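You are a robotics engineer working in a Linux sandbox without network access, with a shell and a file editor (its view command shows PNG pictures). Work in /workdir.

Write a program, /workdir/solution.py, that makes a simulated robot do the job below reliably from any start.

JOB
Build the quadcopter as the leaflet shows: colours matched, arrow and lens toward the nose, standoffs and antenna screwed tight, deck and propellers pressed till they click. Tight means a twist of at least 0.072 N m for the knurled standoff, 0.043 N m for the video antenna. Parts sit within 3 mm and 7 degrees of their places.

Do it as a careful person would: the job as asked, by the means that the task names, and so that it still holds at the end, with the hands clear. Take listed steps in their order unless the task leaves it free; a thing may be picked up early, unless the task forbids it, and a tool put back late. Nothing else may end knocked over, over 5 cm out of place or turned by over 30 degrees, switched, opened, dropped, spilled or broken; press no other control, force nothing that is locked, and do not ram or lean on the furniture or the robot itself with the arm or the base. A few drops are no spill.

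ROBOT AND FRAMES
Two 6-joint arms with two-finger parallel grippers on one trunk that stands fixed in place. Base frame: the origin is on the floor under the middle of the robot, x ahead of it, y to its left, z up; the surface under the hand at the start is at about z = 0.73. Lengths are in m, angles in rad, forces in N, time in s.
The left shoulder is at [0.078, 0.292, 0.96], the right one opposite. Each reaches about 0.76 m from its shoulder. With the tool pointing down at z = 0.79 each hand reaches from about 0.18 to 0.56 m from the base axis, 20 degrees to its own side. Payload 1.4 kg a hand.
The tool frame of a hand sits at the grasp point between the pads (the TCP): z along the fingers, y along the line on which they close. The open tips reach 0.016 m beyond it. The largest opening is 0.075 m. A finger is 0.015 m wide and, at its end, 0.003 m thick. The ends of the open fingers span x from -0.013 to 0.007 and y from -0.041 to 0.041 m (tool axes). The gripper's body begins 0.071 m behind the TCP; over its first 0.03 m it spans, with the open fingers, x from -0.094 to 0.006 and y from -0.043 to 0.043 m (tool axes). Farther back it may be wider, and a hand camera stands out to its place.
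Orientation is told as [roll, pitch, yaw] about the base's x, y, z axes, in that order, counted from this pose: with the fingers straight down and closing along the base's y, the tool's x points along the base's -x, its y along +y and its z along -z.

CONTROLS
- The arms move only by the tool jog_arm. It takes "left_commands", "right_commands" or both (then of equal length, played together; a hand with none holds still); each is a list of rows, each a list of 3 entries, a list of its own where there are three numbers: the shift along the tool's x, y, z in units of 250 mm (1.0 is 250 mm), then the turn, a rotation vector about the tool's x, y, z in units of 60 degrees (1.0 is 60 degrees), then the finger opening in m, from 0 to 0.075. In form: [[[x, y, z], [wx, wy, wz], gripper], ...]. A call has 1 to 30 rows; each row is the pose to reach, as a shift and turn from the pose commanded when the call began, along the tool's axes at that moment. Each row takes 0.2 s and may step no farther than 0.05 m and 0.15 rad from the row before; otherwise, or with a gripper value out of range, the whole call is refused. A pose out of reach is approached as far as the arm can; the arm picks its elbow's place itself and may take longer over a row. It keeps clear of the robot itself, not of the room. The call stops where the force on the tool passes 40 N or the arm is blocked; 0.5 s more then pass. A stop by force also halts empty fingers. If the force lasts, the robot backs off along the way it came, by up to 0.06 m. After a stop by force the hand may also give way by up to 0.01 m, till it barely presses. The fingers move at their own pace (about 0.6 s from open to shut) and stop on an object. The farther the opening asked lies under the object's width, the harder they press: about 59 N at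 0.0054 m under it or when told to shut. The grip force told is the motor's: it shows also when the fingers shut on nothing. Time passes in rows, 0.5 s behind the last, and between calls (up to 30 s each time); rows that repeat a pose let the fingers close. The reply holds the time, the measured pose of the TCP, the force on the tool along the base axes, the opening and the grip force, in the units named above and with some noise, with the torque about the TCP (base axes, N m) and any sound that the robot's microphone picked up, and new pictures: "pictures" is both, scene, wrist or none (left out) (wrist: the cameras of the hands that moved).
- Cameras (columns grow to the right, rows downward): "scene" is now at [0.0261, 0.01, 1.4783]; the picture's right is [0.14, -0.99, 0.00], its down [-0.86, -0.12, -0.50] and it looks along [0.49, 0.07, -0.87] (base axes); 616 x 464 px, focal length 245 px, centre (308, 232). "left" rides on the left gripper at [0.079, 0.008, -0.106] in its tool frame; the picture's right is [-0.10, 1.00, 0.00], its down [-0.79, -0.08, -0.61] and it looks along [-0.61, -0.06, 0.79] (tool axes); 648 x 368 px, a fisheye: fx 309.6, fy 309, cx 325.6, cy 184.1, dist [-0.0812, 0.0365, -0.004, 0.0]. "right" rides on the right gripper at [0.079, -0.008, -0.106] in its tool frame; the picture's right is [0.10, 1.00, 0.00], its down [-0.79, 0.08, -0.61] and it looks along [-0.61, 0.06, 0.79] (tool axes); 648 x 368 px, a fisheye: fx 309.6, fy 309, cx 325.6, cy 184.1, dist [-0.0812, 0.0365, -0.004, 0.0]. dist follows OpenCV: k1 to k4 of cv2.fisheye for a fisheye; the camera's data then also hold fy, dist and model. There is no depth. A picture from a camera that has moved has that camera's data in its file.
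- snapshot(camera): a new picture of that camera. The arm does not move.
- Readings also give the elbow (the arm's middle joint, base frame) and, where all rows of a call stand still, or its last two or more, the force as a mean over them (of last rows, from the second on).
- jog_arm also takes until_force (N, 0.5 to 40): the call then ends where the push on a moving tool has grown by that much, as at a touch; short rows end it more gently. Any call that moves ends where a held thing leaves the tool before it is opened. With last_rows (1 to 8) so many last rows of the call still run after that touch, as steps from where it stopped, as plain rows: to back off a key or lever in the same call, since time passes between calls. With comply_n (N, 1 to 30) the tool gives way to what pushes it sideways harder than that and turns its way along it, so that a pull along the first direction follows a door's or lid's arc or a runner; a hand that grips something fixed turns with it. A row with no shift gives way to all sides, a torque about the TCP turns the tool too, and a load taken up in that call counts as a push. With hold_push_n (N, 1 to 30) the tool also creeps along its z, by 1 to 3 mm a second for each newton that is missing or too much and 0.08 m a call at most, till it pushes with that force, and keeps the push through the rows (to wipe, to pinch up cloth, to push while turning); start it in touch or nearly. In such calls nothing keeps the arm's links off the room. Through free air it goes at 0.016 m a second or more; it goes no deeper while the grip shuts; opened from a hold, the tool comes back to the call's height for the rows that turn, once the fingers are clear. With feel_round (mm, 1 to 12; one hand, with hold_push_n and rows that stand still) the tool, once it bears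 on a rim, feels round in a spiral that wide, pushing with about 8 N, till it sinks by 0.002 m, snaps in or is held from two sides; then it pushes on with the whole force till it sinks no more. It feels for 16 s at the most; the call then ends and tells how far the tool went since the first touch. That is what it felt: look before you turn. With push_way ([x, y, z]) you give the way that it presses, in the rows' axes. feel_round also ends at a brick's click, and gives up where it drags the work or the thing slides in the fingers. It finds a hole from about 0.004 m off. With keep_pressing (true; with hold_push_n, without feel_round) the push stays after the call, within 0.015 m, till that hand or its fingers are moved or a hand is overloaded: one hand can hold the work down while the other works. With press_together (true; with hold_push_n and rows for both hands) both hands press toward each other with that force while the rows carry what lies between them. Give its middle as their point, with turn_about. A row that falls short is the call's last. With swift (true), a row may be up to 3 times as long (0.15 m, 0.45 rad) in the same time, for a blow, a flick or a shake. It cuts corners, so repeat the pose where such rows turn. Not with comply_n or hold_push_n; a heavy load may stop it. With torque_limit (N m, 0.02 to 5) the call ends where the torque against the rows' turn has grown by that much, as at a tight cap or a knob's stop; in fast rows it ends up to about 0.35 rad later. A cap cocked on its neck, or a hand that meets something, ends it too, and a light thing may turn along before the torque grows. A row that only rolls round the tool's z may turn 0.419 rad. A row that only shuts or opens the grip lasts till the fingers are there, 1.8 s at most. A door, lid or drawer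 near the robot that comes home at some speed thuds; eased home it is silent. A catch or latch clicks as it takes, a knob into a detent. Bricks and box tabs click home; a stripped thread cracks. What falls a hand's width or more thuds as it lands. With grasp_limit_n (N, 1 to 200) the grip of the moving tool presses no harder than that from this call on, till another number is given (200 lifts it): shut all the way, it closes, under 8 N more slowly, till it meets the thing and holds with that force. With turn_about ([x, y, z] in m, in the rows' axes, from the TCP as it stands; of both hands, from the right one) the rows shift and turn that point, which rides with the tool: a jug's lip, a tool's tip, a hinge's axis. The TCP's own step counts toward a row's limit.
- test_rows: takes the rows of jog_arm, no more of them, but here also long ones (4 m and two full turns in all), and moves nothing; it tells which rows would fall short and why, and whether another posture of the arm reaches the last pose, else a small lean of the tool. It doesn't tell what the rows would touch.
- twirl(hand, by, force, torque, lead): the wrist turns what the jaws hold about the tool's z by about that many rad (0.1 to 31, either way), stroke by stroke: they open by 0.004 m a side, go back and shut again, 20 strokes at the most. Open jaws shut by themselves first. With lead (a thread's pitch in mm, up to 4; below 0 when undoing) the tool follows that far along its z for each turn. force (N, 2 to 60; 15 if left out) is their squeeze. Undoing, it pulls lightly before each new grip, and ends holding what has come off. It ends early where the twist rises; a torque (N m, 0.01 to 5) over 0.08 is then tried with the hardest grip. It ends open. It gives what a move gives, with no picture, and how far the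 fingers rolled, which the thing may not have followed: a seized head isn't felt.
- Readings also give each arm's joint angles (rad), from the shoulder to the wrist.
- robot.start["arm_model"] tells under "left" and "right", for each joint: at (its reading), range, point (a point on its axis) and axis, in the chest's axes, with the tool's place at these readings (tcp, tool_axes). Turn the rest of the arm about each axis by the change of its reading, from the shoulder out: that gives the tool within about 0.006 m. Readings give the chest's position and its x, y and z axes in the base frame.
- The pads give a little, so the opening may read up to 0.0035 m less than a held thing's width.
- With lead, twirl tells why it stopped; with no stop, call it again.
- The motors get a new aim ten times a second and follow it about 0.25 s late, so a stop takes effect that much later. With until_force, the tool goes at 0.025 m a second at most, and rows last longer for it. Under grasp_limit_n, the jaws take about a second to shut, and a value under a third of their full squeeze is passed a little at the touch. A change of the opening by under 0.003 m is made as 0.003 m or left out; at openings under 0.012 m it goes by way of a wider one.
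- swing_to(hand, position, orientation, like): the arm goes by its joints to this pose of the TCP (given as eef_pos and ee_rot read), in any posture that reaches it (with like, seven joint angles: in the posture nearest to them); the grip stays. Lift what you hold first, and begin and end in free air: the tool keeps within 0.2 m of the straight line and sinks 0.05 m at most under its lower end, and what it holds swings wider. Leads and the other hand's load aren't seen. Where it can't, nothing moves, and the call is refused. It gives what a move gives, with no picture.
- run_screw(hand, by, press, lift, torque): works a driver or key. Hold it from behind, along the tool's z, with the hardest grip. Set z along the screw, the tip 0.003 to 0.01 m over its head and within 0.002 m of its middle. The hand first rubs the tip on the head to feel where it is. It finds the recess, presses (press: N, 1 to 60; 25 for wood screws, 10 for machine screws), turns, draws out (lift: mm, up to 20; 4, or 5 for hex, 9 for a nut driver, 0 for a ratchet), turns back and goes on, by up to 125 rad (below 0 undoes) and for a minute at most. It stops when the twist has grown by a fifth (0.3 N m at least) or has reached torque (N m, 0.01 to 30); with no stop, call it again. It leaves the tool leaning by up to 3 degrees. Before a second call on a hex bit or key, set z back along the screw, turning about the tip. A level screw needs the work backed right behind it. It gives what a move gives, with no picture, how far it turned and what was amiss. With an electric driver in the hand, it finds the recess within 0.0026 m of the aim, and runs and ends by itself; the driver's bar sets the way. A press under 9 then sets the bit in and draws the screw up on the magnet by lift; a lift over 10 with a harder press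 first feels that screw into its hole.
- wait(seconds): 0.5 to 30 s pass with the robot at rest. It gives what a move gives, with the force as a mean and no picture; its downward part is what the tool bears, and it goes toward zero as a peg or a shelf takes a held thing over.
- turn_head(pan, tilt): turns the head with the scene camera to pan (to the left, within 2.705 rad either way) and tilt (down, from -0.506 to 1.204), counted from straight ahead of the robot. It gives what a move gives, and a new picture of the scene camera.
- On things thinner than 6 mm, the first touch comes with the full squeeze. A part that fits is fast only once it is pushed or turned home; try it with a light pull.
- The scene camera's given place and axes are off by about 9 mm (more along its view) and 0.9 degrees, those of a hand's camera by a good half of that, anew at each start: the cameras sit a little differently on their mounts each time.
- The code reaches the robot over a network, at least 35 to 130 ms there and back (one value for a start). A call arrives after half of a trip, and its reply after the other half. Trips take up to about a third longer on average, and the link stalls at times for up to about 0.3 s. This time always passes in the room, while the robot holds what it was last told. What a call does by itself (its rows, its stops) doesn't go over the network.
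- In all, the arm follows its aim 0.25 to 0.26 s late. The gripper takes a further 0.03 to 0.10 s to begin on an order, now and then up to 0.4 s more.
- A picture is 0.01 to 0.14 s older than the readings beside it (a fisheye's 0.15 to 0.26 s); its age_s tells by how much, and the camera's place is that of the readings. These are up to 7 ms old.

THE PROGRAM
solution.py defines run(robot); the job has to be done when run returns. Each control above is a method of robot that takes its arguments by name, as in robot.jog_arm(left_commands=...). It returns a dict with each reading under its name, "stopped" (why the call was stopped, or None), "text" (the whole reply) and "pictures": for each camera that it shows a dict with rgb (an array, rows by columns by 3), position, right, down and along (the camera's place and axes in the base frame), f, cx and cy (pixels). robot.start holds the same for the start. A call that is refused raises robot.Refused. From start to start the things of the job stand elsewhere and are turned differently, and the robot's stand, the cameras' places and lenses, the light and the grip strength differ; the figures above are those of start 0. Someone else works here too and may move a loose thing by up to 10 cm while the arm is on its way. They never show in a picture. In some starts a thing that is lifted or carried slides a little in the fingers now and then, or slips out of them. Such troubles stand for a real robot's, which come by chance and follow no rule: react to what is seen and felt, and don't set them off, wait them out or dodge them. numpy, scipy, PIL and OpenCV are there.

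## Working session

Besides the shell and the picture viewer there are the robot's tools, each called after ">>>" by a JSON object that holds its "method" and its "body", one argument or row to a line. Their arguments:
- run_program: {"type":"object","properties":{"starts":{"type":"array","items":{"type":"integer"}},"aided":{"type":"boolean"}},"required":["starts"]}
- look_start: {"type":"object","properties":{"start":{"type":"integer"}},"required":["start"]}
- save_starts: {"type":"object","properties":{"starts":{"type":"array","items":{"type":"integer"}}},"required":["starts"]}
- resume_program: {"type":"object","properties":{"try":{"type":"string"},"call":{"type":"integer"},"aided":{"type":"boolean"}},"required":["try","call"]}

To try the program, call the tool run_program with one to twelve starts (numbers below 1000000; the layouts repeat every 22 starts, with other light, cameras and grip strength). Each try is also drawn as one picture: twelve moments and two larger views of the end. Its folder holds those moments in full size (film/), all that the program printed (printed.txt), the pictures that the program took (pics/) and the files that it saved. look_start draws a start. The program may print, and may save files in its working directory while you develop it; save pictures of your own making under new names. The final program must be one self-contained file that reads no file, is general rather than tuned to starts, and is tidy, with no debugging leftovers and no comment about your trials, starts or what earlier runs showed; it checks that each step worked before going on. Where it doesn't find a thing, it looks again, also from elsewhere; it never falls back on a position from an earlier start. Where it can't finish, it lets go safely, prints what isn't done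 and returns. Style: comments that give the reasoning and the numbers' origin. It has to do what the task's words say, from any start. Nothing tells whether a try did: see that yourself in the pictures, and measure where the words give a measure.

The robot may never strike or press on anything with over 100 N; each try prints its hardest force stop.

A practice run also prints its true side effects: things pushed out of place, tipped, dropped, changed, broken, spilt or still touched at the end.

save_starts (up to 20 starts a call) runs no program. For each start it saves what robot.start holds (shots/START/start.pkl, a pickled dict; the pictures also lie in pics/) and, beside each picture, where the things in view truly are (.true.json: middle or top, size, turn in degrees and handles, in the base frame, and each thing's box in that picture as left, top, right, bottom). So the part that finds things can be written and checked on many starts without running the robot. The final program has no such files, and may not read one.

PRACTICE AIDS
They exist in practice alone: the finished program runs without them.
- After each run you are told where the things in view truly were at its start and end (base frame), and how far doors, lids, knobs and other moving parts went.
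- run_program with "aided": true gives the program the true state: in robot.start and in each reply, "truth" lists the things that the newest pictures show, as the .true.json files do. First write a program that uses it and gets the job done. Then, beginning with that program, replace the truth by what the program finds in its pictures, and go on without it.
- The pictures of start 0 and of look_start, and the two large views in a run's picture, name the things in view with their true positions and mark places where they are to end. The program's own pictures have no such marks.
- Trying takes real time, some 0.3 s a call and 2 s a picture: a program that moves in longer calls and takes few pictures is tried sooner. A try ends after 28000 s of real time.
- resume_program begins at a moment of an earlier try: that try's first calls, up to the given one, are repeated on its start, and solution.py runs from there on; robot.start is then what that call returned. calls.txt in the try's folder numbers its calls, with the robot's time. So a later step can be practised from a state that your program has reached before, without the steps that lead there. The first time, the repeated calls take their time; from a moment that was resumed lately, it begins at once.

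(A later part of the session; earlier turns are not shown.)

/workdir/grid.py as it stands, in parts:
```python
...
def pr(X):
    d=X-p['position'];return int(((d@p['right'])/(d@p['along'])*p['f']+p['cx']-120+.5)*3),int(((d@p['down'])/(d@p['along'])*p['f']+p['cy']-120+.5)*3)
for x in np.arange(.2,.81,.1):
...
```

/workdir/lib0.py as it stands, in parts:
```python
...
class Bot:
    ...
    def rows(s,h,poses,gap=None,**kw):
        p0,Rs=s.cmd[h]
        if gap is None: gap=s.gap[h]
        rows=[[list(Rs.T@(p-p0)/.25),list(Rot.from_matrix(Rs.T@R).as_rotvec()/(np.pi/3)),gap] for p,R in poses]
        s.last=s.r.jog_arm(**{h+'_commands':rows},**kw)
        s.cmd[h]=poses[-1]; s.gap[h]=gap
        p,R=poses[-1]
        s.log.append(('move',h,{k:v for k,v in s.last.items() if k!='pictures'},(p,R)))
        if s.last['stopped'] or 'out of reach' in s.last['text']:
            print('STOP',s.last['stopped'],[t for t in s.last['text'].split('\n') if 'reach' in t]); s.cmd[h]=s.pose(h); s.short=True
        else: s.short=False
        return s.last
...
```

View /workdir/v/b.png

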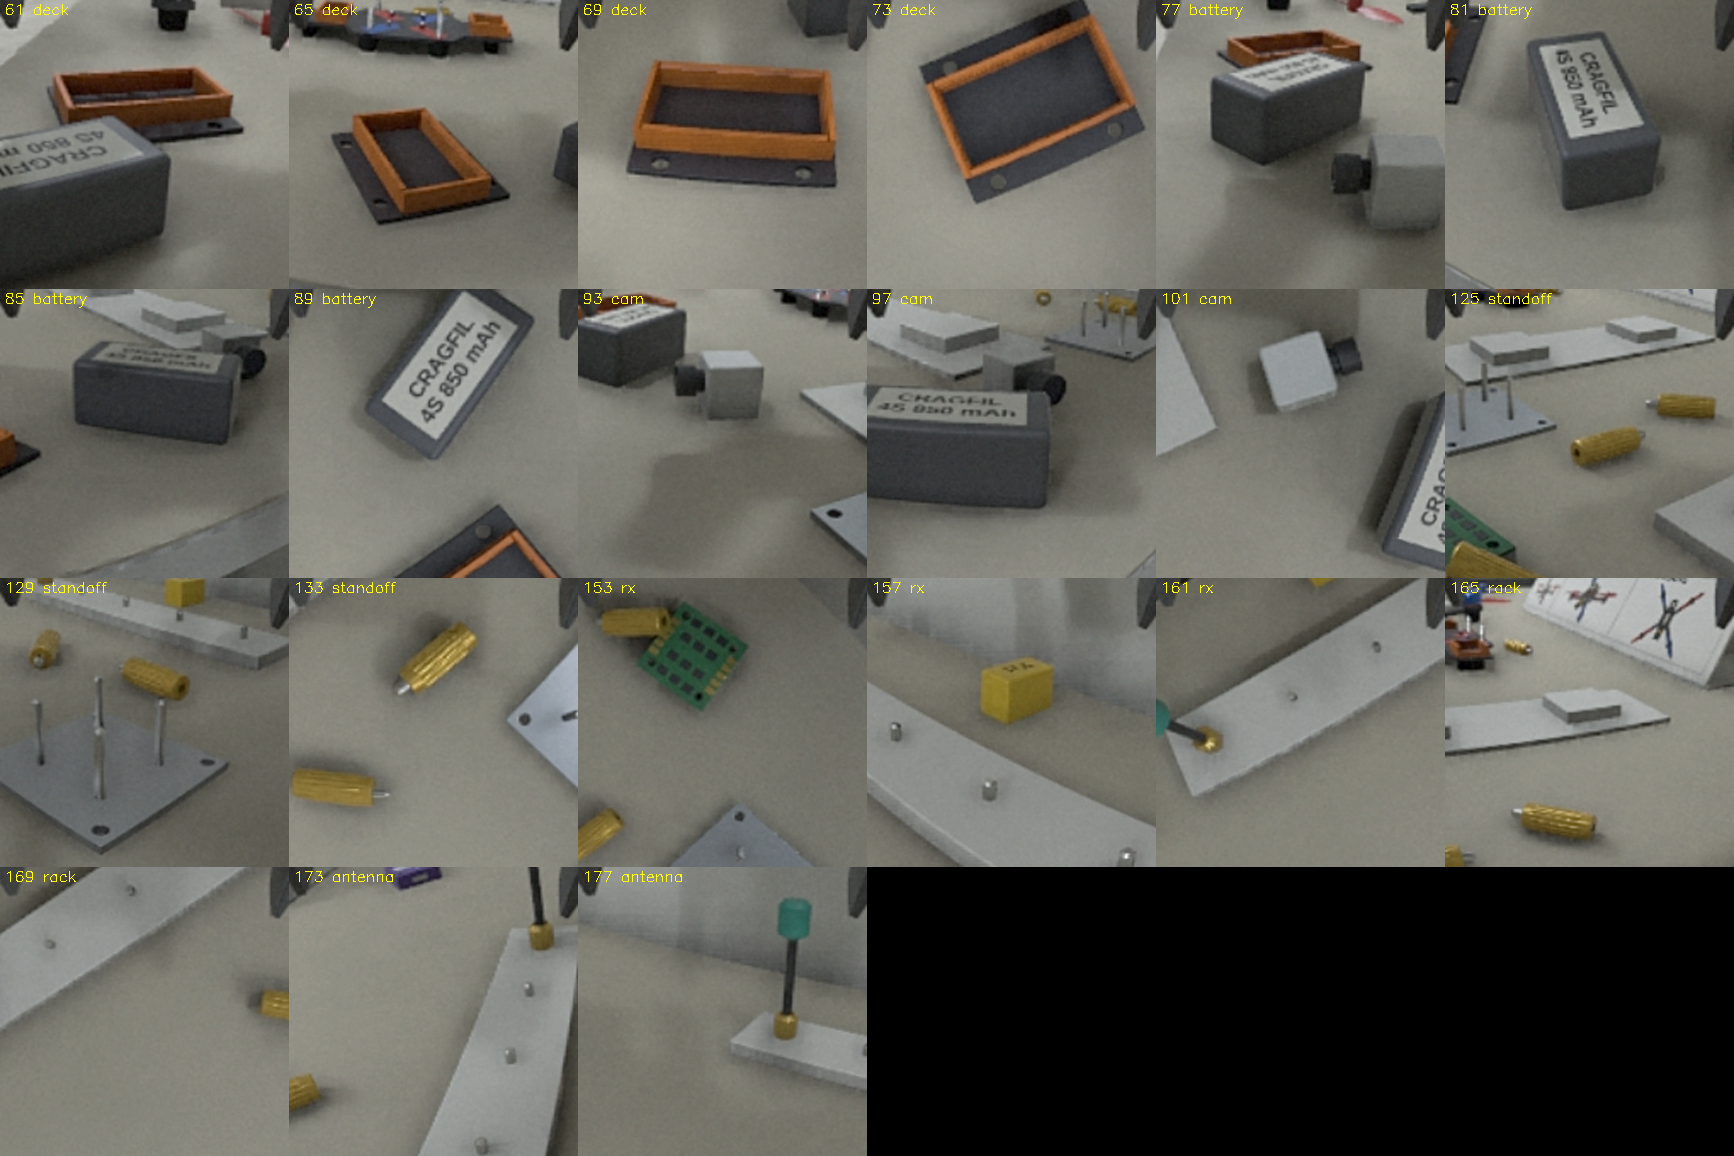

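View /workdir/v/a.png

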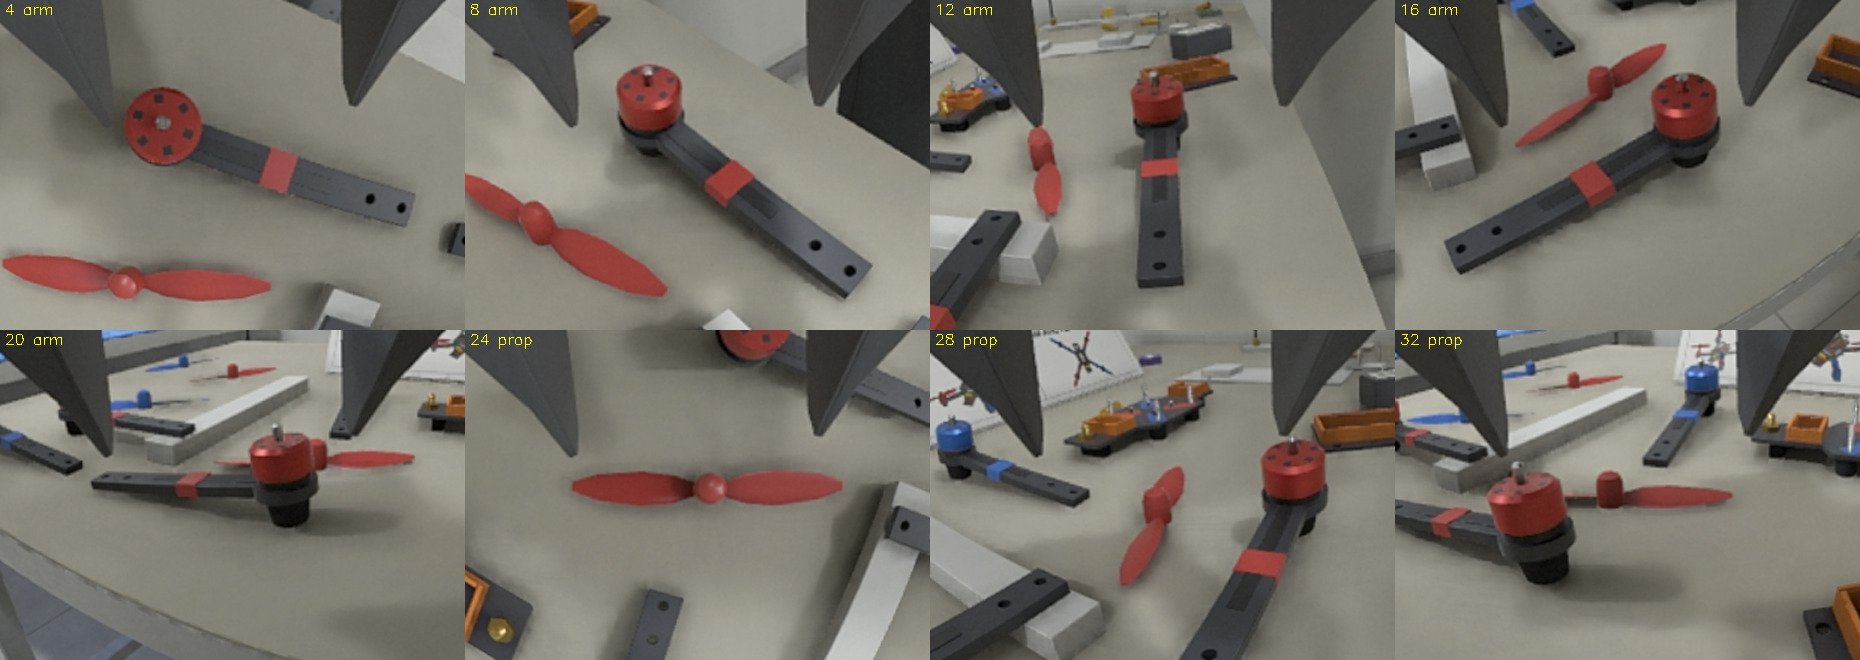

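```bash
mkdir -p /workdir/src; cd /workdir; cat > src/a_base.py <<'E'
import cv2
import numpy as np
from scipy.ndimage import maximum_filter1d
from scipy.spatial import ConvexHull
from scipy.spatial.transform import Rotation

MM = 1e-3
DEG = np.pi / 180
UP = np.array([0.0, 0.0, 1.0])


# ---------------------------------------------------------------------------
# Poses are 4 x 4 matrices, in metres.
# ---------------------------------------------------------------------------

def rot_x(a):
    c, s = np.cos(a), np.sin(a)
    return np.array([[1.0, 0, 0], [0, c, -s], [0, s, c]])


def rot_y(a):
    c, s = np.cos(a), np.sin(a)
    return np.array([[c, 0, s], [0, 1.0, 0], [-s, 0, c]])


def rot_z(a):
    c, s = np.cos(a), np.sin(a)
    return np.array([[c, -s, 0], [s, c, 0], [0, 0, 1.0]])


def rot_of(vector):
    return cv2.Rodrigues(np.asarray(vector, float))[0]


def vector_of(R):
    return Rotation.from_matrix(R).as_rotvec()


def pose(R=None, p=(0, 0, 0)):
    T = np.eye(4)
    if R is not None:
        T[:3, :3] = R
    T[:3, 3] = p
    return T


def inv(T):
    return pose(T[:3, :3].T, -T[:3, :3].T @ T[:3, 3])


def apply(T, points):
    return np.asarray(points, float) @ T[:3, :3].T + T[:3, 3]


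def shifted(T, by):
    return pose(T[:3, :3], T[:3, 3] + by)


def moved(T, step):
    """T shifted by step[:3] and turned about its own origin by step[3:]."""
    return pose(rot_of(step[3:]) @ T[:3, :3], T[:3, 3] + step[:3])


def step_between(A, B):
    """The step that moved() needs to get from A to B."""
    return np.r_[B[:3, 3] - A[:3, 3], vector_of(B[:3, :3] @ A[:3, :3].T)]


def norm(v):
    return float(np.linalg.norm(v))


def unit(v):
    return v / np.maximum(np.linalg.norm(v, axis=-1, keepdims=True), 1e-12)


def wrap(a):
    return (a + np.pi) % (2 * np.pi) - np.pi


def yaw_of(T):
    return np.arctan2(T[1, 0] - T[0, 1], T[0, 0] + T[1, 1])


def angle_between(a, b):
    return float(np.arctan2(norm(np.cross(a, b)), np.dot(a, b)))


def swing(a, b):
    """The least rotation that takes the direction a to b."""
    return rot_of(unit(np.cross(a, b)) * angle_between(a, b))
E
cat > src/b_solid.py <<'E'


# ---------------------------------------------------------------------------
# Shapes: unions of convex solids, given in mm, that rays can be cast at.
# ---------------------------------------------------------------------------

def prism(outline, z0, z1, paint):
    return np.array([(x, y, z) for z in (z0, z1) for x, y in outline], float), paint


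def box(x0, x1, y0, y1, z0, z1, paint):
    return prism([(x0, y0), (x1, y0), (x1, y1), (x0, y1)], z0, z1, paint)


def lathe(x, y, profile, paint, n=16):
    """An upright round solid from (radius, z) pairs, as wide on average as the true circle."""
    a = np.arange(n) * 2 * np.pi / n
    k = np.pi / n / np.sin(np.pi / n)
    return np.array([(x + k * r * np.cos(t), y + k * r * np.sin(t), z) for r, z in profile for t in a]), paint


def rod(x, y, r, z0, z1, paint, n=16):
    return lathe(x, y, [(r, z0), (r, z1)], paint, n)


def turned(solid, R, shift=(0, 0, 0)):
    return solid[0] @ R.T + shift, solid[1]


def fence(x, y0, y1, wall, z0, z1, paint):
    """Four walls round the floor from -x to x and from y0 to y1."""
    return [box(-x - wall, -x, y0 - wall, y1 + wall, z0, z1, paint),
            box(x, x + wall, y0 - wall, y1 + wall, z0, z1, paint),
            box(-x, x, y0 - wall, y0, z0, z1, paint), box(-x, x, y1, y1 + wall, z0, z1, paint)]


class Shape:
    """Planes for ray casting, and points along the edges for fitting to pictures."""

    def __init__(self, solids, spacing=1.2):
        self.solids = solids
        faces, ends, sides, part, first = [], [], [], [], 0
        for points, _ in solids:
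            hull = ConvexHull(points)
            eq = hull.equations
            face = (np.abs(eq[:, None] - eq[None]).max(axis=2) < 1e-5).argmax(axis=1)
            faces.append(eq[np.unique(face)] * [1, 1, 1, MM])
            for i, others in enumerate(hull.neighbors):
                for k, j in enumerate(others):
                    if i < j and face[i] != face[j]:
                        a, b = np.delete(hull.simplices[i], k)
                        n = int(np.ceil(norm(points[a] - points[b]) / spacing - 0.2))
                        ends += [(first + a, first + b)] * n
                        sides += [(eq[i, :3], eq[j, :3])] * n
                        part += list((np.arange(n) + 0.5) / max(n, 1))
            first += len(points)
        self.corners = np.vstack([p for p, _ in solids]) * MM
        self.ends, self.part, self.sides = np.array(ends), np.array(part)[:, None], np.array(sides)
        a, b = self.corners[self.ends[:, 0]], self.corners[self.ends[:, 1]]
        self.points, self.tangents = a + (b - a) * self.part, unit(b - a)
        self.sharp = (self.sides[:, 0] * self.sides[:, 1]).sum(axis=1) < np.cos(50 * DEG)
        self.faces = faces
        self.paint = np.array([PAINT_NO[c] for _, c in solids])
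        self.middles = np.array([(p.min(axis=0) + p.max(axis=0)) / 2 for p, _ in solids]) * MM
        self.radii = np.array([np.linalg.norm(p * MM - m, axis=1).max() for (p, _), m in zip(solids, self.middles)])
        self.low, self.high = self.corners.min(axis=0), self.corners.max(axis=0)
        self.middle = (self.low + self.high) / 2
        self.radius = np.linalg.norm(self.corners - self.middle, axis=1).max()

    def cast(self, origin, rays, depth, paint, normal, R):
        """Enters the hits that are nearer than depth; R turns the normals into the caller's axes."""
        to = self.middles - origin
        along = rays @ to.T
        near = (along ** 2 > (to ** 2).sum(axis=1) - self.radii ** 2) & (along > -self.radii)
        for k in np.flatnonzero(near.any(axis=0)):
            i = np.flatnonzero(near[:, k])
            planes = self.faces[k]
            slope = rays[i] @ planes[:, :3].T
            t = -(planes[:, :3] @ origin + planes[:, 3]) / np.where(slope == 0, 1e-12, slope)
            enter = np.where(slope < 0, t, -np.inf)
            face = enter.argmax(axis=1)
            enter = enter.max(axis=1)
            hit = (enter < np.where(slope < 0, np.inf, t).min(axis=1)) & (enter > 0) & (enter < depth[i])
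            i = i[hit]
            depth[i], paint[i], normal[i] = enter[hit], self.paint[k], planes[face[hit], :3] @ R.T


def cast(things, origin, rays):
    """Depth, paint and normal of what the rays hit first among things, a list of (shape, pose)."""
    depth, paint, normal = np.full(len(rays), 9.0), np.zeros(len(rays), int), np.zeros((len(rays), 3))
    for shape, T in things:
        to = apply(T, shape.middle) - origin
        if ((rays @ to) ** 2 > to @ to - shape.radius ** 2).any():
            shape.cast(apply(inv(T), origin), rays @ T[:3, :3], depth, paint, normal, T[:3, :3])
    return depth, paint, normal
E
cat > geo.py <<'E'
# parametric models for measuring
exec(open('src/a_base.py').read())
PAINTS={'table':(1,1,1),'black':(.42,.45,.55),'orange':(1.15,.65,.3),'red':(1.2,.4,.42),'blue':(.3,.6,1.2),'steel':(1.1,1.1,1.2),'brass':(1.1,.85,.3),
'grey':(.95,1,1.2),'green':(.3,.7,.55),'purple':(.6,.38,1.),'white':(1.25,1.3,1.45),'yellow':(1.1,.9,.25),'teal':(.4,.95,.95),'hole':(.2,.2,.2),'finger':(.45,.46,.52),'slate':(.55,.58,.7)}
PAINT_NO={k:i for i,k in enumerate(PAINTS)}
exec(open('src/b_solid.py').read())
DIAG=[np.pi/4+k*np.pi/2 for k in range(4)]
def frame(bw=32,by=32,ny=40,nw=18,ty=-90,hy=76,zb=11,zt=14,sr=35,sh=31,srad=2,pr=18,ph=19.5,prad=2,p0=10,p1=38,pw=6,
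          cx=12,c0=47,c1=71,cw=2.5,ch=22,rx=14,r0=-63,r1=-45,rw=2.5,rh=22,ay=-79,ar=6.5,ah=18,a2=3,a2h=24,fr=6,fp=35):
    S=[prism([(s*x,t*y) for s in(1,-1) for t in(1,-1) for x,y in((bw,by),(nw,ny))],zb,zt,'black'),box(-nw,nw,ty,hy,zb,zt,'black')]
    for k,a in enumerate(DIAG):
        R=rot_z(a)
        S+=[turned(s,R) for s in(box(p0,p1,-pw,pw,zt,zt+.1,('red','blue')[k%2]),lathe(sr,0,[(srad,zt),(srad,sh-1),(srad-1,sh)],'steel',12),lathe(pr,0,[(prad,zt),(prad,ph-1),(prad-1,ph)],'steel',12),rod(fp,0,fr,0,zb,'hole'))]
    S+=fence(cx,c0,c1,cw,zt,ch,'orange')+fence(rx,r0,r1,rw,zt,rh,'orange')
    S+=[rod(0,ay,ar,zt,ah,'brass'),rod(0,ay,a2,ah,a2h,'brass',12)]
    return S
def arm(x0=10,w=7,zb=14,zt=19,mx=126,dr=14.5,d0=14,d1=20,mr=14,m0=22,m1=39,ch=1.5,sr=2.4,sh=48,b0=67,b1=79,be=.3,h0=18,h1=35,hr=2.3,f0=7,f1=9,c='red',nr=11):
    return [box(x0,mx,-w,w,zb,zt,'black'),rod(mx,0,dr,d0,d1,'black',24),rod(mx,0,nr,d1,m0,'hole',24),lathe(mx,0,[(mr,m0),(mr,m1-ch),(mr-ch,m1)],c,24),lathe(mx,0,[(sr,m1),(sr,sh-1),(sr-1,sh)],'steel',12),
      box(b0,b1,-w-be,w+be,zb-be,zt+be,c),rod(h0,0,hr,zt,zt+.05,'hole',12),rod(h1,0,hr,zt,zt+.05,'hole',12),lathe(mx,0,[(f0,0),(f1,d0)],'hole')]
def plate(w=29,t=2.5,hr=2.3,hp=35,pp=18.4,pr=1.3,h=25.5):
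    S=[box(-w,w,-w,w,0,t,'grey')]
    for a in DIAG: S+=[turned(s,rot_z(a)) for s in(rod(hp,0,hr,t,t+.05,'hole',12),rod(pp,0,pr,t,h,'steel',12))]
    return S
def deck(w=29,l=33,t=2.5,hp=35,hr=3,x=16,y=31,wl=2.5,h=12.5):
    return [box(-w,w,-l,l,0,t,'black')]+fence(x,-y,y,wl,t,h,'orange')+[turned(rod(hp,0,hr,t,t+.05,'hole',12),rot_z(a)) for a in DIAG]
def green(w=18,t=7,h=8.6,hp=18.4,hr=2):
    return [box(-w,w,-w,w,0,t,'slate'),box(-w,w,-w,w,t,h,'green')]+[turned(rod(hp,0,hr,h,h+.05,'hole',12),rot_z(a)) for a in DIAG]
def fc(w=18,h=12,hp=18.4,hr=2,a0=-15,a1=3,a2=15,aw=3.5,ah=9):
    return [box(-w,w,-w,w,0,h,'purple'),box(-aw,aw,a0,a1,h,h+.1,'white'),prism([(-ah,a1),(ah,a1),(0,a2)],h,h+.1,'white')]+[turned(rod(hp,0,hr,h,h+.05,'hole',12),rot_z(a)) for a in DIAG]
def rbox(x,y,h,e,c):
    return np.array([(s*(x-a),t*(y-b),z) for s in(1,-1) for t in(1,-1) for a,b,d in((0,e,e),(e,0,e),(e,e,0)) for z in(d,h-d)]),c
def cam(w=11,l=11,h=23,lr=6.5,l1=22,lz=15,nr=5,n1=14):
    R=rot_x(-np.pi/2)
    return [box(-w,w,-l,l,0,h,'white'),turned(rod(0,0,lr,n1,l1,'hole'),R,(0,0,lz)),turned(rod(0,0,nr,l,n1,'hole'),R,(0,0,lz))]
def battery(w=15,l=30,h=27,lw=11,ll=25,e=1.2):
    return [rbox(w,l,h,e,'slate'),box(-lw,lw,-ll,ll,h,h+.1,'white')]
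def rx(w=13,l=8,h=19): return [box(-w,w,-l,l,0,h,'yellow')]
def standoff(r=6,h=30,pr=2.3,ph=36,hr=2.2,e=.6):
    return [lathe(0,0,[(r-e,0),(r,e),(r,h-e),(r-e,h)],'brass'),lathe(0,0,[(pr,h),(pr,ph-1),(pr-1,ph)],'steel',12),rod(0,0,hr,-.05,0,'hole',12)]
def prop(r=6.5,h0=13,h=18,r2=3,bz=6,tw=.25,w0=3.5,w1=7.5,x1=25,w2=6.5,x2=43,w3=2,x3=62,c='red'):
    b=np.array([(x,s*w,bz+s*w*tw+d) for x,w in((r-1,w0),(x1,w1),(x2,w2),(x3,w3)) for s in(1,-1) for d in(-.6,.6)])
    return [lathe(0,0,[(r,0),(r,h0),((r+r2)/2+.8,(h0+h)/2+.5),(r2,h)],c),(b,c),turned((b,c),rot_z(np.pi))]
def antenna(nr=6,nh=12,sr=2.5,c0=60,c1=75,cr=7):
    return [rod(0,0,nr,0,nh,'brass'),rod(0,0,sr,nh,c0,'black',12),rod(0,0,cr,c0,c1,'teal')]
E
cat > meas.py <<'E'
exec(open('geo.py').read())
import pickle,inspect
np.set_printoptions(precision=3,suppress=True,linewidth=170)
COL=np.array(list(PAINTS.values()))
class View:
    def __init__(s,p):
        s.rgb=p['rgb'];s.f=p['f'];s.fy=p['fy'];s.c=np.array([p['cx'],p['cy']]);s.k=p['dist']
        U,_,V=np.linalg.svd(np.array([p['right'],p['down'],p['along']]).T);s.T=pose(U@V,p['position'])
        im=s.rgb.astype(np.float32);tab=np.median(im[10:130,150:500].reshape(-1,3),axis=0)
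        s.im=cv2.GaussianBlur(im/tab,(0,0),.6)
    def px(s,P):
        r=np.hypot(P[:,0],P[:,1])+1e-12;t=np.arctan2(r,P[:,2]);t2=t*t;k=s.k
        d=t*(1+t2*(k[0]+t2*(k[1]+t2*k[2])))/r
        return P[:,:2]*d[:,None]*[s.f,s.fy]+s.c
def edges(sh,T,v,others=()):
    P=apply(T,sh.points);R=T[:3,:3];d=np.linalg.norm(P,axis=1);r=P/d[:,None]
    a=((sh.sides[:,0]@R.T)*r).sum(1);b=((sh.sides[:,1]@R.T)*r).sum(1)
    t=sh.tangents@R.T;m=np.cross(r,t);fs=np.linalg.norm(m,axis=1)
    uv=v.px(P)
    i=np.flatnonzero(((a*b<0)|(sh.sharp&(a<0)&(b<0)))&(fs>.3)&(uv[:,0]>3)&(uv[:,0]<644)&(uv[:,1]>3)&(uv[:,1]<364))
    m=m[i]/fs[i,None];r=r[i];d=d[i];P=P[i];n=len(i)
    D,C,N=cast([(sh,T)]+list(others),np.zeros(3),np.vstack([r,unit(r-m*.9/v.f),unit(r+m*.9/v.f)]))
    ca,cb=C[n:2*n],C[2*n:]
    k=(D[:n]>d-.0003)&((ca!=cb)|((N[n:2*n]*N[2*n:]).sum(1)<.7))
    uv=uv[i][k];return dict(i=i[k],P=P[k],m=m[k],d=d[k],ca=ca[k],cb=cb[k],uv=uv,nv=v.px(P[k]+m[k]*d[k,None]/v.f)-uv)
def profile(v,E,R):
    o=np.arange(-R-1,R+1.01,.5);g=(E['uv'][:,None]+E['nv'][:,None]*o[None,:,None]).astype(np.float32)
    I=cv2.remap(v.im,g[...,0],g[...,1],cv2.INTER_CUBIC,borderMode=cv2.BORDER_REPLICATE)
    G=I[:,4:]-I[:,:-4];e=COL[E['cb']]-COL[E['ca']];en=np.linalg.norm(e,axis=1);mag=np.linalg.norm(G,axis=2)+1e-6
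    dot=np.maximum(0,(G*unit(e)[:,None]).sum(2))
    S=np.where(en[:,None]>.3,dot*dot/mag/np.maximum(en,.3)[:,None],mag*.5)
    return S,mag
def jac(E,v,T,c):
    w=E['m']*v.f/E['d'][:,None];return np.c_[w,np.cross(E['P']-c,w)]
def pick(S,R,pred,sig):
    o=np.arange(-R,R+.01,.5);pk=np.zeros(S.shape,bool);pk[:,1:-1]=(S[:,1:-1]>=S[:,:-2])&(S[:,1:-1]>S[:,2:])
    W=np.where(pk,np.minimum(S,.35),0)*np.exp(-.5*((o-pred[:,None])/sig)**2);j=np.clip(W.argmax(1),1,len(o)-2);a=np.arange(len(j))
    l,c,r=S[a,j-1],S[a,j],S[a,j+1];return o[j]+np.clip(.25*(l-r)/np.minimum(l-2*c+r,-1e-6),-.5,.5),W[a,j]/.35
def stepT(T,c,x): return pose(None,c+x[:3])@pose(rot_of(x[3:]))@pose(None,-c)@T
def coarse(sh,T,v,oth=(),R=45):
    E=edges(sh,T,v,oth);S,_=profile(v,E,R);S=np.minimum(S,.4);S=maximum_filter1d(S,9,axis=1)
    c=apply(T,sh.middle);r=unit(c);a=unit(np.cross(r,[0,1,0]));b=np.cross(r,a)
    # 2D shift, true lookups
    best=None
    for dx in range(-R,R+1,3):
        for dy in range(-R,R+1,3):
            g=(E['uv']+[dx,dy])
            pts=np.stack([g-E['nv']*2,g+E['nv']*2]).astype(np.float32)
            I=cv2.remap(v.im,pts[...,0],pts[...,1],cv2.INTER_LINEAR,borderMode=cv2.BORDER_REPLICATE)
            sc=-np.minimum(np.linalg.norm(I[0]-COL[E['ca']],axis=1)+np.linalg.norm(I[1]-COL[E['cb']],axis=1),1.2).mean()+np.clip(((I[1]-I[0])*unit(COL[E['cb']]-COL[E['ca']])).sum(1),-.5,.5).mean()
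            if best is None or sc>best[0]: best=(sc,dx,dy)
    uv=v.px(c[None])[0];J=np.array([v.px((c+k*1e-4)[None])[0]-uv for k in(a,b)]).T/1e-4;s=np.linalg.solve(J,best[1:])
    return shifted(T,a*s[0]+b*s[1])
def refine(sh,T,v,oth=(),sigs=(6,4,3,2,1.5,1,1),prior=(.01,.1)):
    for sig in sigs:
        R=int(2*sig+2);E=edges(sh,T,v,oth);S,_=profile(v,E,R);c=apply(T,sh.middle);J=jac(E,v,T,c);x=np.zeros(6)
        for it in range(3):
            d,w=pick(S,R,J@x,sig);x=np.linalg.solve((J.T*w)@J/sig**2+np.diag(np.repeat(prior,3)**-2.)*10,(J.T*w)@d/sig**2)
        T=stepT(T,c,x)
    return T,w.mean()
def draw(sh,T,v,oth=(),sc=3,half=None,gam=.7):
    E=edges(sh,T,v,oth);uv=E['uv'];c=((uv.min(0)+uv.max(0))/2).astype(int);h=half or int((uv.max(0)-uv.min(0)).max()/2+8)
    im=np.pad(v.rgb[:,:,::-1],((300,300),(300,300),(0,0)))[c[1]-h+300:c[1]+h+300,c[0]-h+300:c[0]+h+300]
    im=cv2.resize((255*(im/255.)**gam).astype(np.uint8),None,fx=sc,fy=sc,interpolation=cv2.INTER_CUBIC)
    for p in (uv-c+h+.5)*sc-.5: cv2.circle(im,(int(round(p[0]*16)),int(round(p[1]*16))),12,(0,255,0),-1,cv2.LINE_AA,4)
    return im[::-1,::-1]
def mont(ims,cols,name='v/a.png',size=None):
    if size: ims=[cv2.resize(np.ascontiguousarray(i),(size,size),interpolation=cv2.INTER_AREA) for i in ims]
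    while len(ims)%cols: ims.append(np.zeros_like(ims[0]))
    cv2.imwrite(name,np.vstack([np.hstack(ims[k:k+cols]) for k in range(0,len(ims),cols)]))
def views(runs,tags):
    out=[]
    for r in runs:
        L=pickle.load(open(f'runs/{r}/log.pkl','rb'))
        for i,l in enumerate(L):
            if l[0]=='snap' and l[3] in tags:
                v=View(l[2]['pictures'][l[1]]);v.id=(r,i);v.hand=l[1];v.reading=[m for m in L[:i] if m[0]=='move'][-1][2];out.append(v)
    return out
def bundle(fn,par,free,V,Ts,sigs=(2.5,2,1.5,1,1,.8),oth=lambda v:(),pw=.7):
    par={**{k:p.default for k,p in inspect.signature(fn).parameters.items()},**par};n=len(free)
    for sig in sigs:
        sh=Shape(fn(**par));dP=[]
        for k in free:
            C=(np.vstack([p for p,_ in fn(**{**par,k:par[k]+.01})])*MM-sh.corners)/.01
            dP.append(C[sh.ends[:,0]]*(1-sh.part)+C[sh.ends[:,1]]*sh.part)
        dP=np.array(dP);H=np.eye(n)/pw**2;g=np.zeros(n);back=[];res=[]
        for v,T in zip(V,Ts):
            R=int(2*sig+2);E=edges(sh,T,v,oth(v));S,_=profile(v,E,R);c=apply(T,sh.middle);J=jac(E,v,T,c);d,w=pick(S,R,np.zeros(len(J)),sig)
            res.append(np.sqrt((w*d*d).sum()/w.sum()))
            K=((dP[:,E['i']]@T[:3,:3].T)*J[:,:3]).sum(2).T
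            A=np.linalg.inv((J.T*w)@J+np.diag(np.repeat([.01,.1],3)**-2.)*10);B=(J.T*w)@K;b=(J.T*w)@d
            H+=(K.T*w)@K-B.T@A@B;g+=(K.T*w)@d-B.T@A@b;back.append((A,B,b,c))
        x=np.linalg.solve(H,g)
        for k,dx in zip(free,x): par[k]+=dx
        Ts=[stepT(T,c,A@(b-B@x)) for T,(A,B,b,c) in zip(Ts,back)]
    print(fn.__name__,'rms %.2f'%np.mean(res),', '.join('%s=%.2f'%(k,par[k]) for k in free))
    return par,Ts
E
cat > t.py <<'E'
exec(open('meas.py').read())
sh=Shape(frame())
V=views(['005_start12'],['frame'])
ims=[]
for v in V:
    T=inv(v.T)@pose(rot_z(np.pi),[.542,-.075,.73])@pose(None,[0,.007,0])
    T=coarse(sh,T,v);T,w=refine(sh,T,v);print(w);ims.append(draw(sh,T,v,sc=2))
mont(ims,3,size=600)
E
time python3 t.py
```

```text
0.5333288280858964
0.5359107578712564
0.5917118083944866
0.5267567015220451
0.5432788555701022
0.6676882813984487
real	0m7.841s
user	0m8.329s
sys	0m1.430s
```

View /workdir/v/a.png

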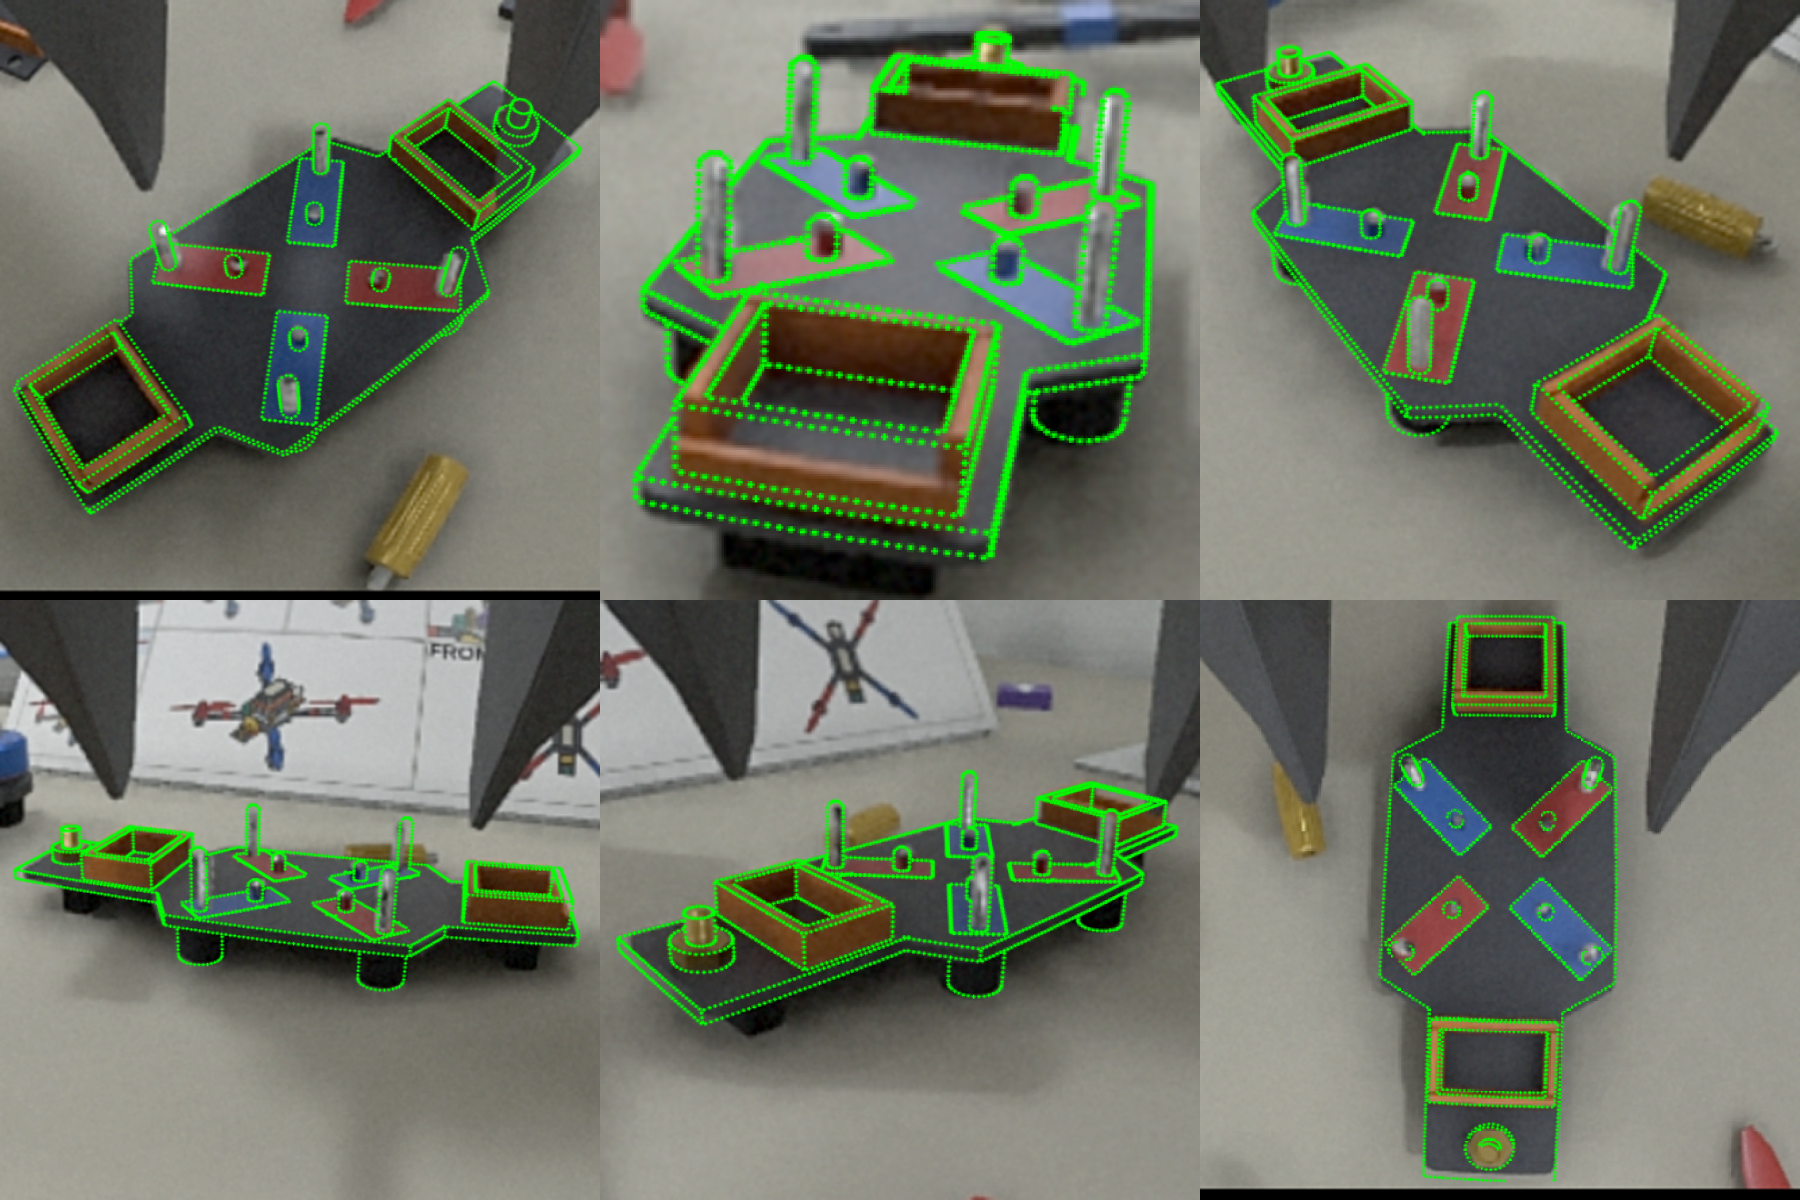

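```bash
cd /workdir; python3 - <<'E'
s=open('geo.py').read()
s=s.replace("fr=6,fp=35):","fr=6,fp=35,fh=18.5,e0=60,e1=-75,ew=10,el=4):")
s=s.replace("S+=fence(cx,c0,c1,cw,zt,ch,'orange')+fence","S+=[box(-ew,ew,e-el,e+el,0,zb,'hole') for e in(e0,e1)]+[box(-cx,cx,c1,c1+cw,zt,fh,'orange')]+fence(cx,c0,c1,cw,zt,ch,'orange')[:3]+fence")
open('geo.py','w').write(s)
E
cat > t.py <<'E'
exec(open('meas.py').read())
sh=Shape(frame())
V=views(['005_start12','005_start34','005_start56'],['frame']);Ts=[]
for v in V:
    T=inv(v.T)@pose(rot_z(np.pi),[.542,-.075,.73])@pose(None,[0,.007,0])
    T=coarse(sh,T,v);T,w=refine(sh,T,v);Ts.append(T)
free=[k for k in inspect.signature(frame).parameters if k not in('sr','zt')]
par,Ts=bundle(frame,{},free,V,Ts,sigs=(2.5,2.5,2,2,1.5,1.5,1,1,.8,.8))
pickle.dump((par,Ts),open('v/frame.pkl','wb'))
for v,T in zip(V,Ts):
    W=pose(rot_z(np.pi),[.542,-.075,.73])@pose(None,[0,.007,0])@inv(T);x=step_between(v.T,W);print(v.id,(x[:3]*1e3).round(1),(x[3:]/DEG).round(1))
sh=Shape(frame(**par))
mont([draw(sh,Ts[k],V[k],sc=3) for k in(1,4)],2,size=800)
E
time python3 t.py
```

```text
frame rms 0.39 bw=32.82, by=34.73, ny=43.82, nw=18.34, ty=-90.27, hy=80.19, zb=11.01, sh=30.53, srad=2.06, pr=17.45, ph=20.79, prad=1.19, p0=10.16, p1=39.36, pw=6.34, cx=12.33, c0=50.46, c1=75.15, cw=2.62, ch=23.30, rx=14.27, r0=-64.97, r1=-46.40, rw=2.62, rh=22.18, ay=-81.47, ar=6.14, ah=18.16, a2=2.74, a2h=24.42, fr=6.11, fp=35.52, fh=18.43, e0=65.98, e1=-74.08, ew=12.17, el=5.11
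('005_start12', 37) [  8.6 -15.6   5. ] [ 0.2  0.3 -1.7]
('005_start12', 41) [ -2.  -20.5  -5.1] [ 0.2  0.9 -1.4]
('005_start12', 45) [-12.8 -15.2   1.3] [ 0.2  0.5 -1.7]
('005_start12', 49) [-17.3  -3.7  -3.8] [ 0.7  0.3 -1.4]
('005_start12', 53) [-7.2 11.5 -5.2] [ 0.5 -0.5 -1.6]
('005_start12', 57) [ 3.   8.5 10.8] [-0.7  0.4 -1.7]
('005_start34', 37) [ -2.6 -16.5   6.7] [ 0.1  0.2 -1.8]
('005_start34', 41) [-10.4 -15.8   1.6] [ 0.2  0.8 -1.3]
('005_start34', 45) [-14.   -5.8   6.4] [ 0.1  0.6 -1.6]
('005_start34', 49) [-13.7   3.9   3. ] [ 0.7  0.4 -1.3]
('005_start34', 53) [ 1.2 11.1  1.5] [ 0.5 -0.3 -1.5]
('005_start34', 57) [12.7  0.4  9.2] [-0.9  1.4 -1.6]
('005_start56', 37) [  4.1 -19.9   4.1] [ 0.   1.1 -2.4]
('005_start56', 41) [ -7.9 -20.2  -5.3] [ 0.6  1.9 -1.3]
('005_start56', 45) [-16.2 -12.4   1. ] [ 1.2  1.1 -1.9]
('005_start56', 49) [-17.7   0.8  -4. ] [ 1.9  0.1 -1.1]
('005_start56', 53) [-3.  12.8 -5.5] [ 1.  -1.5 -1.6]
('005_start56', 57) [7.4 7.6 9.7] [-0.8 -0.1 -2.4]
real	0m32.494s
user	0m46.378s
sys	0m1.795s
```

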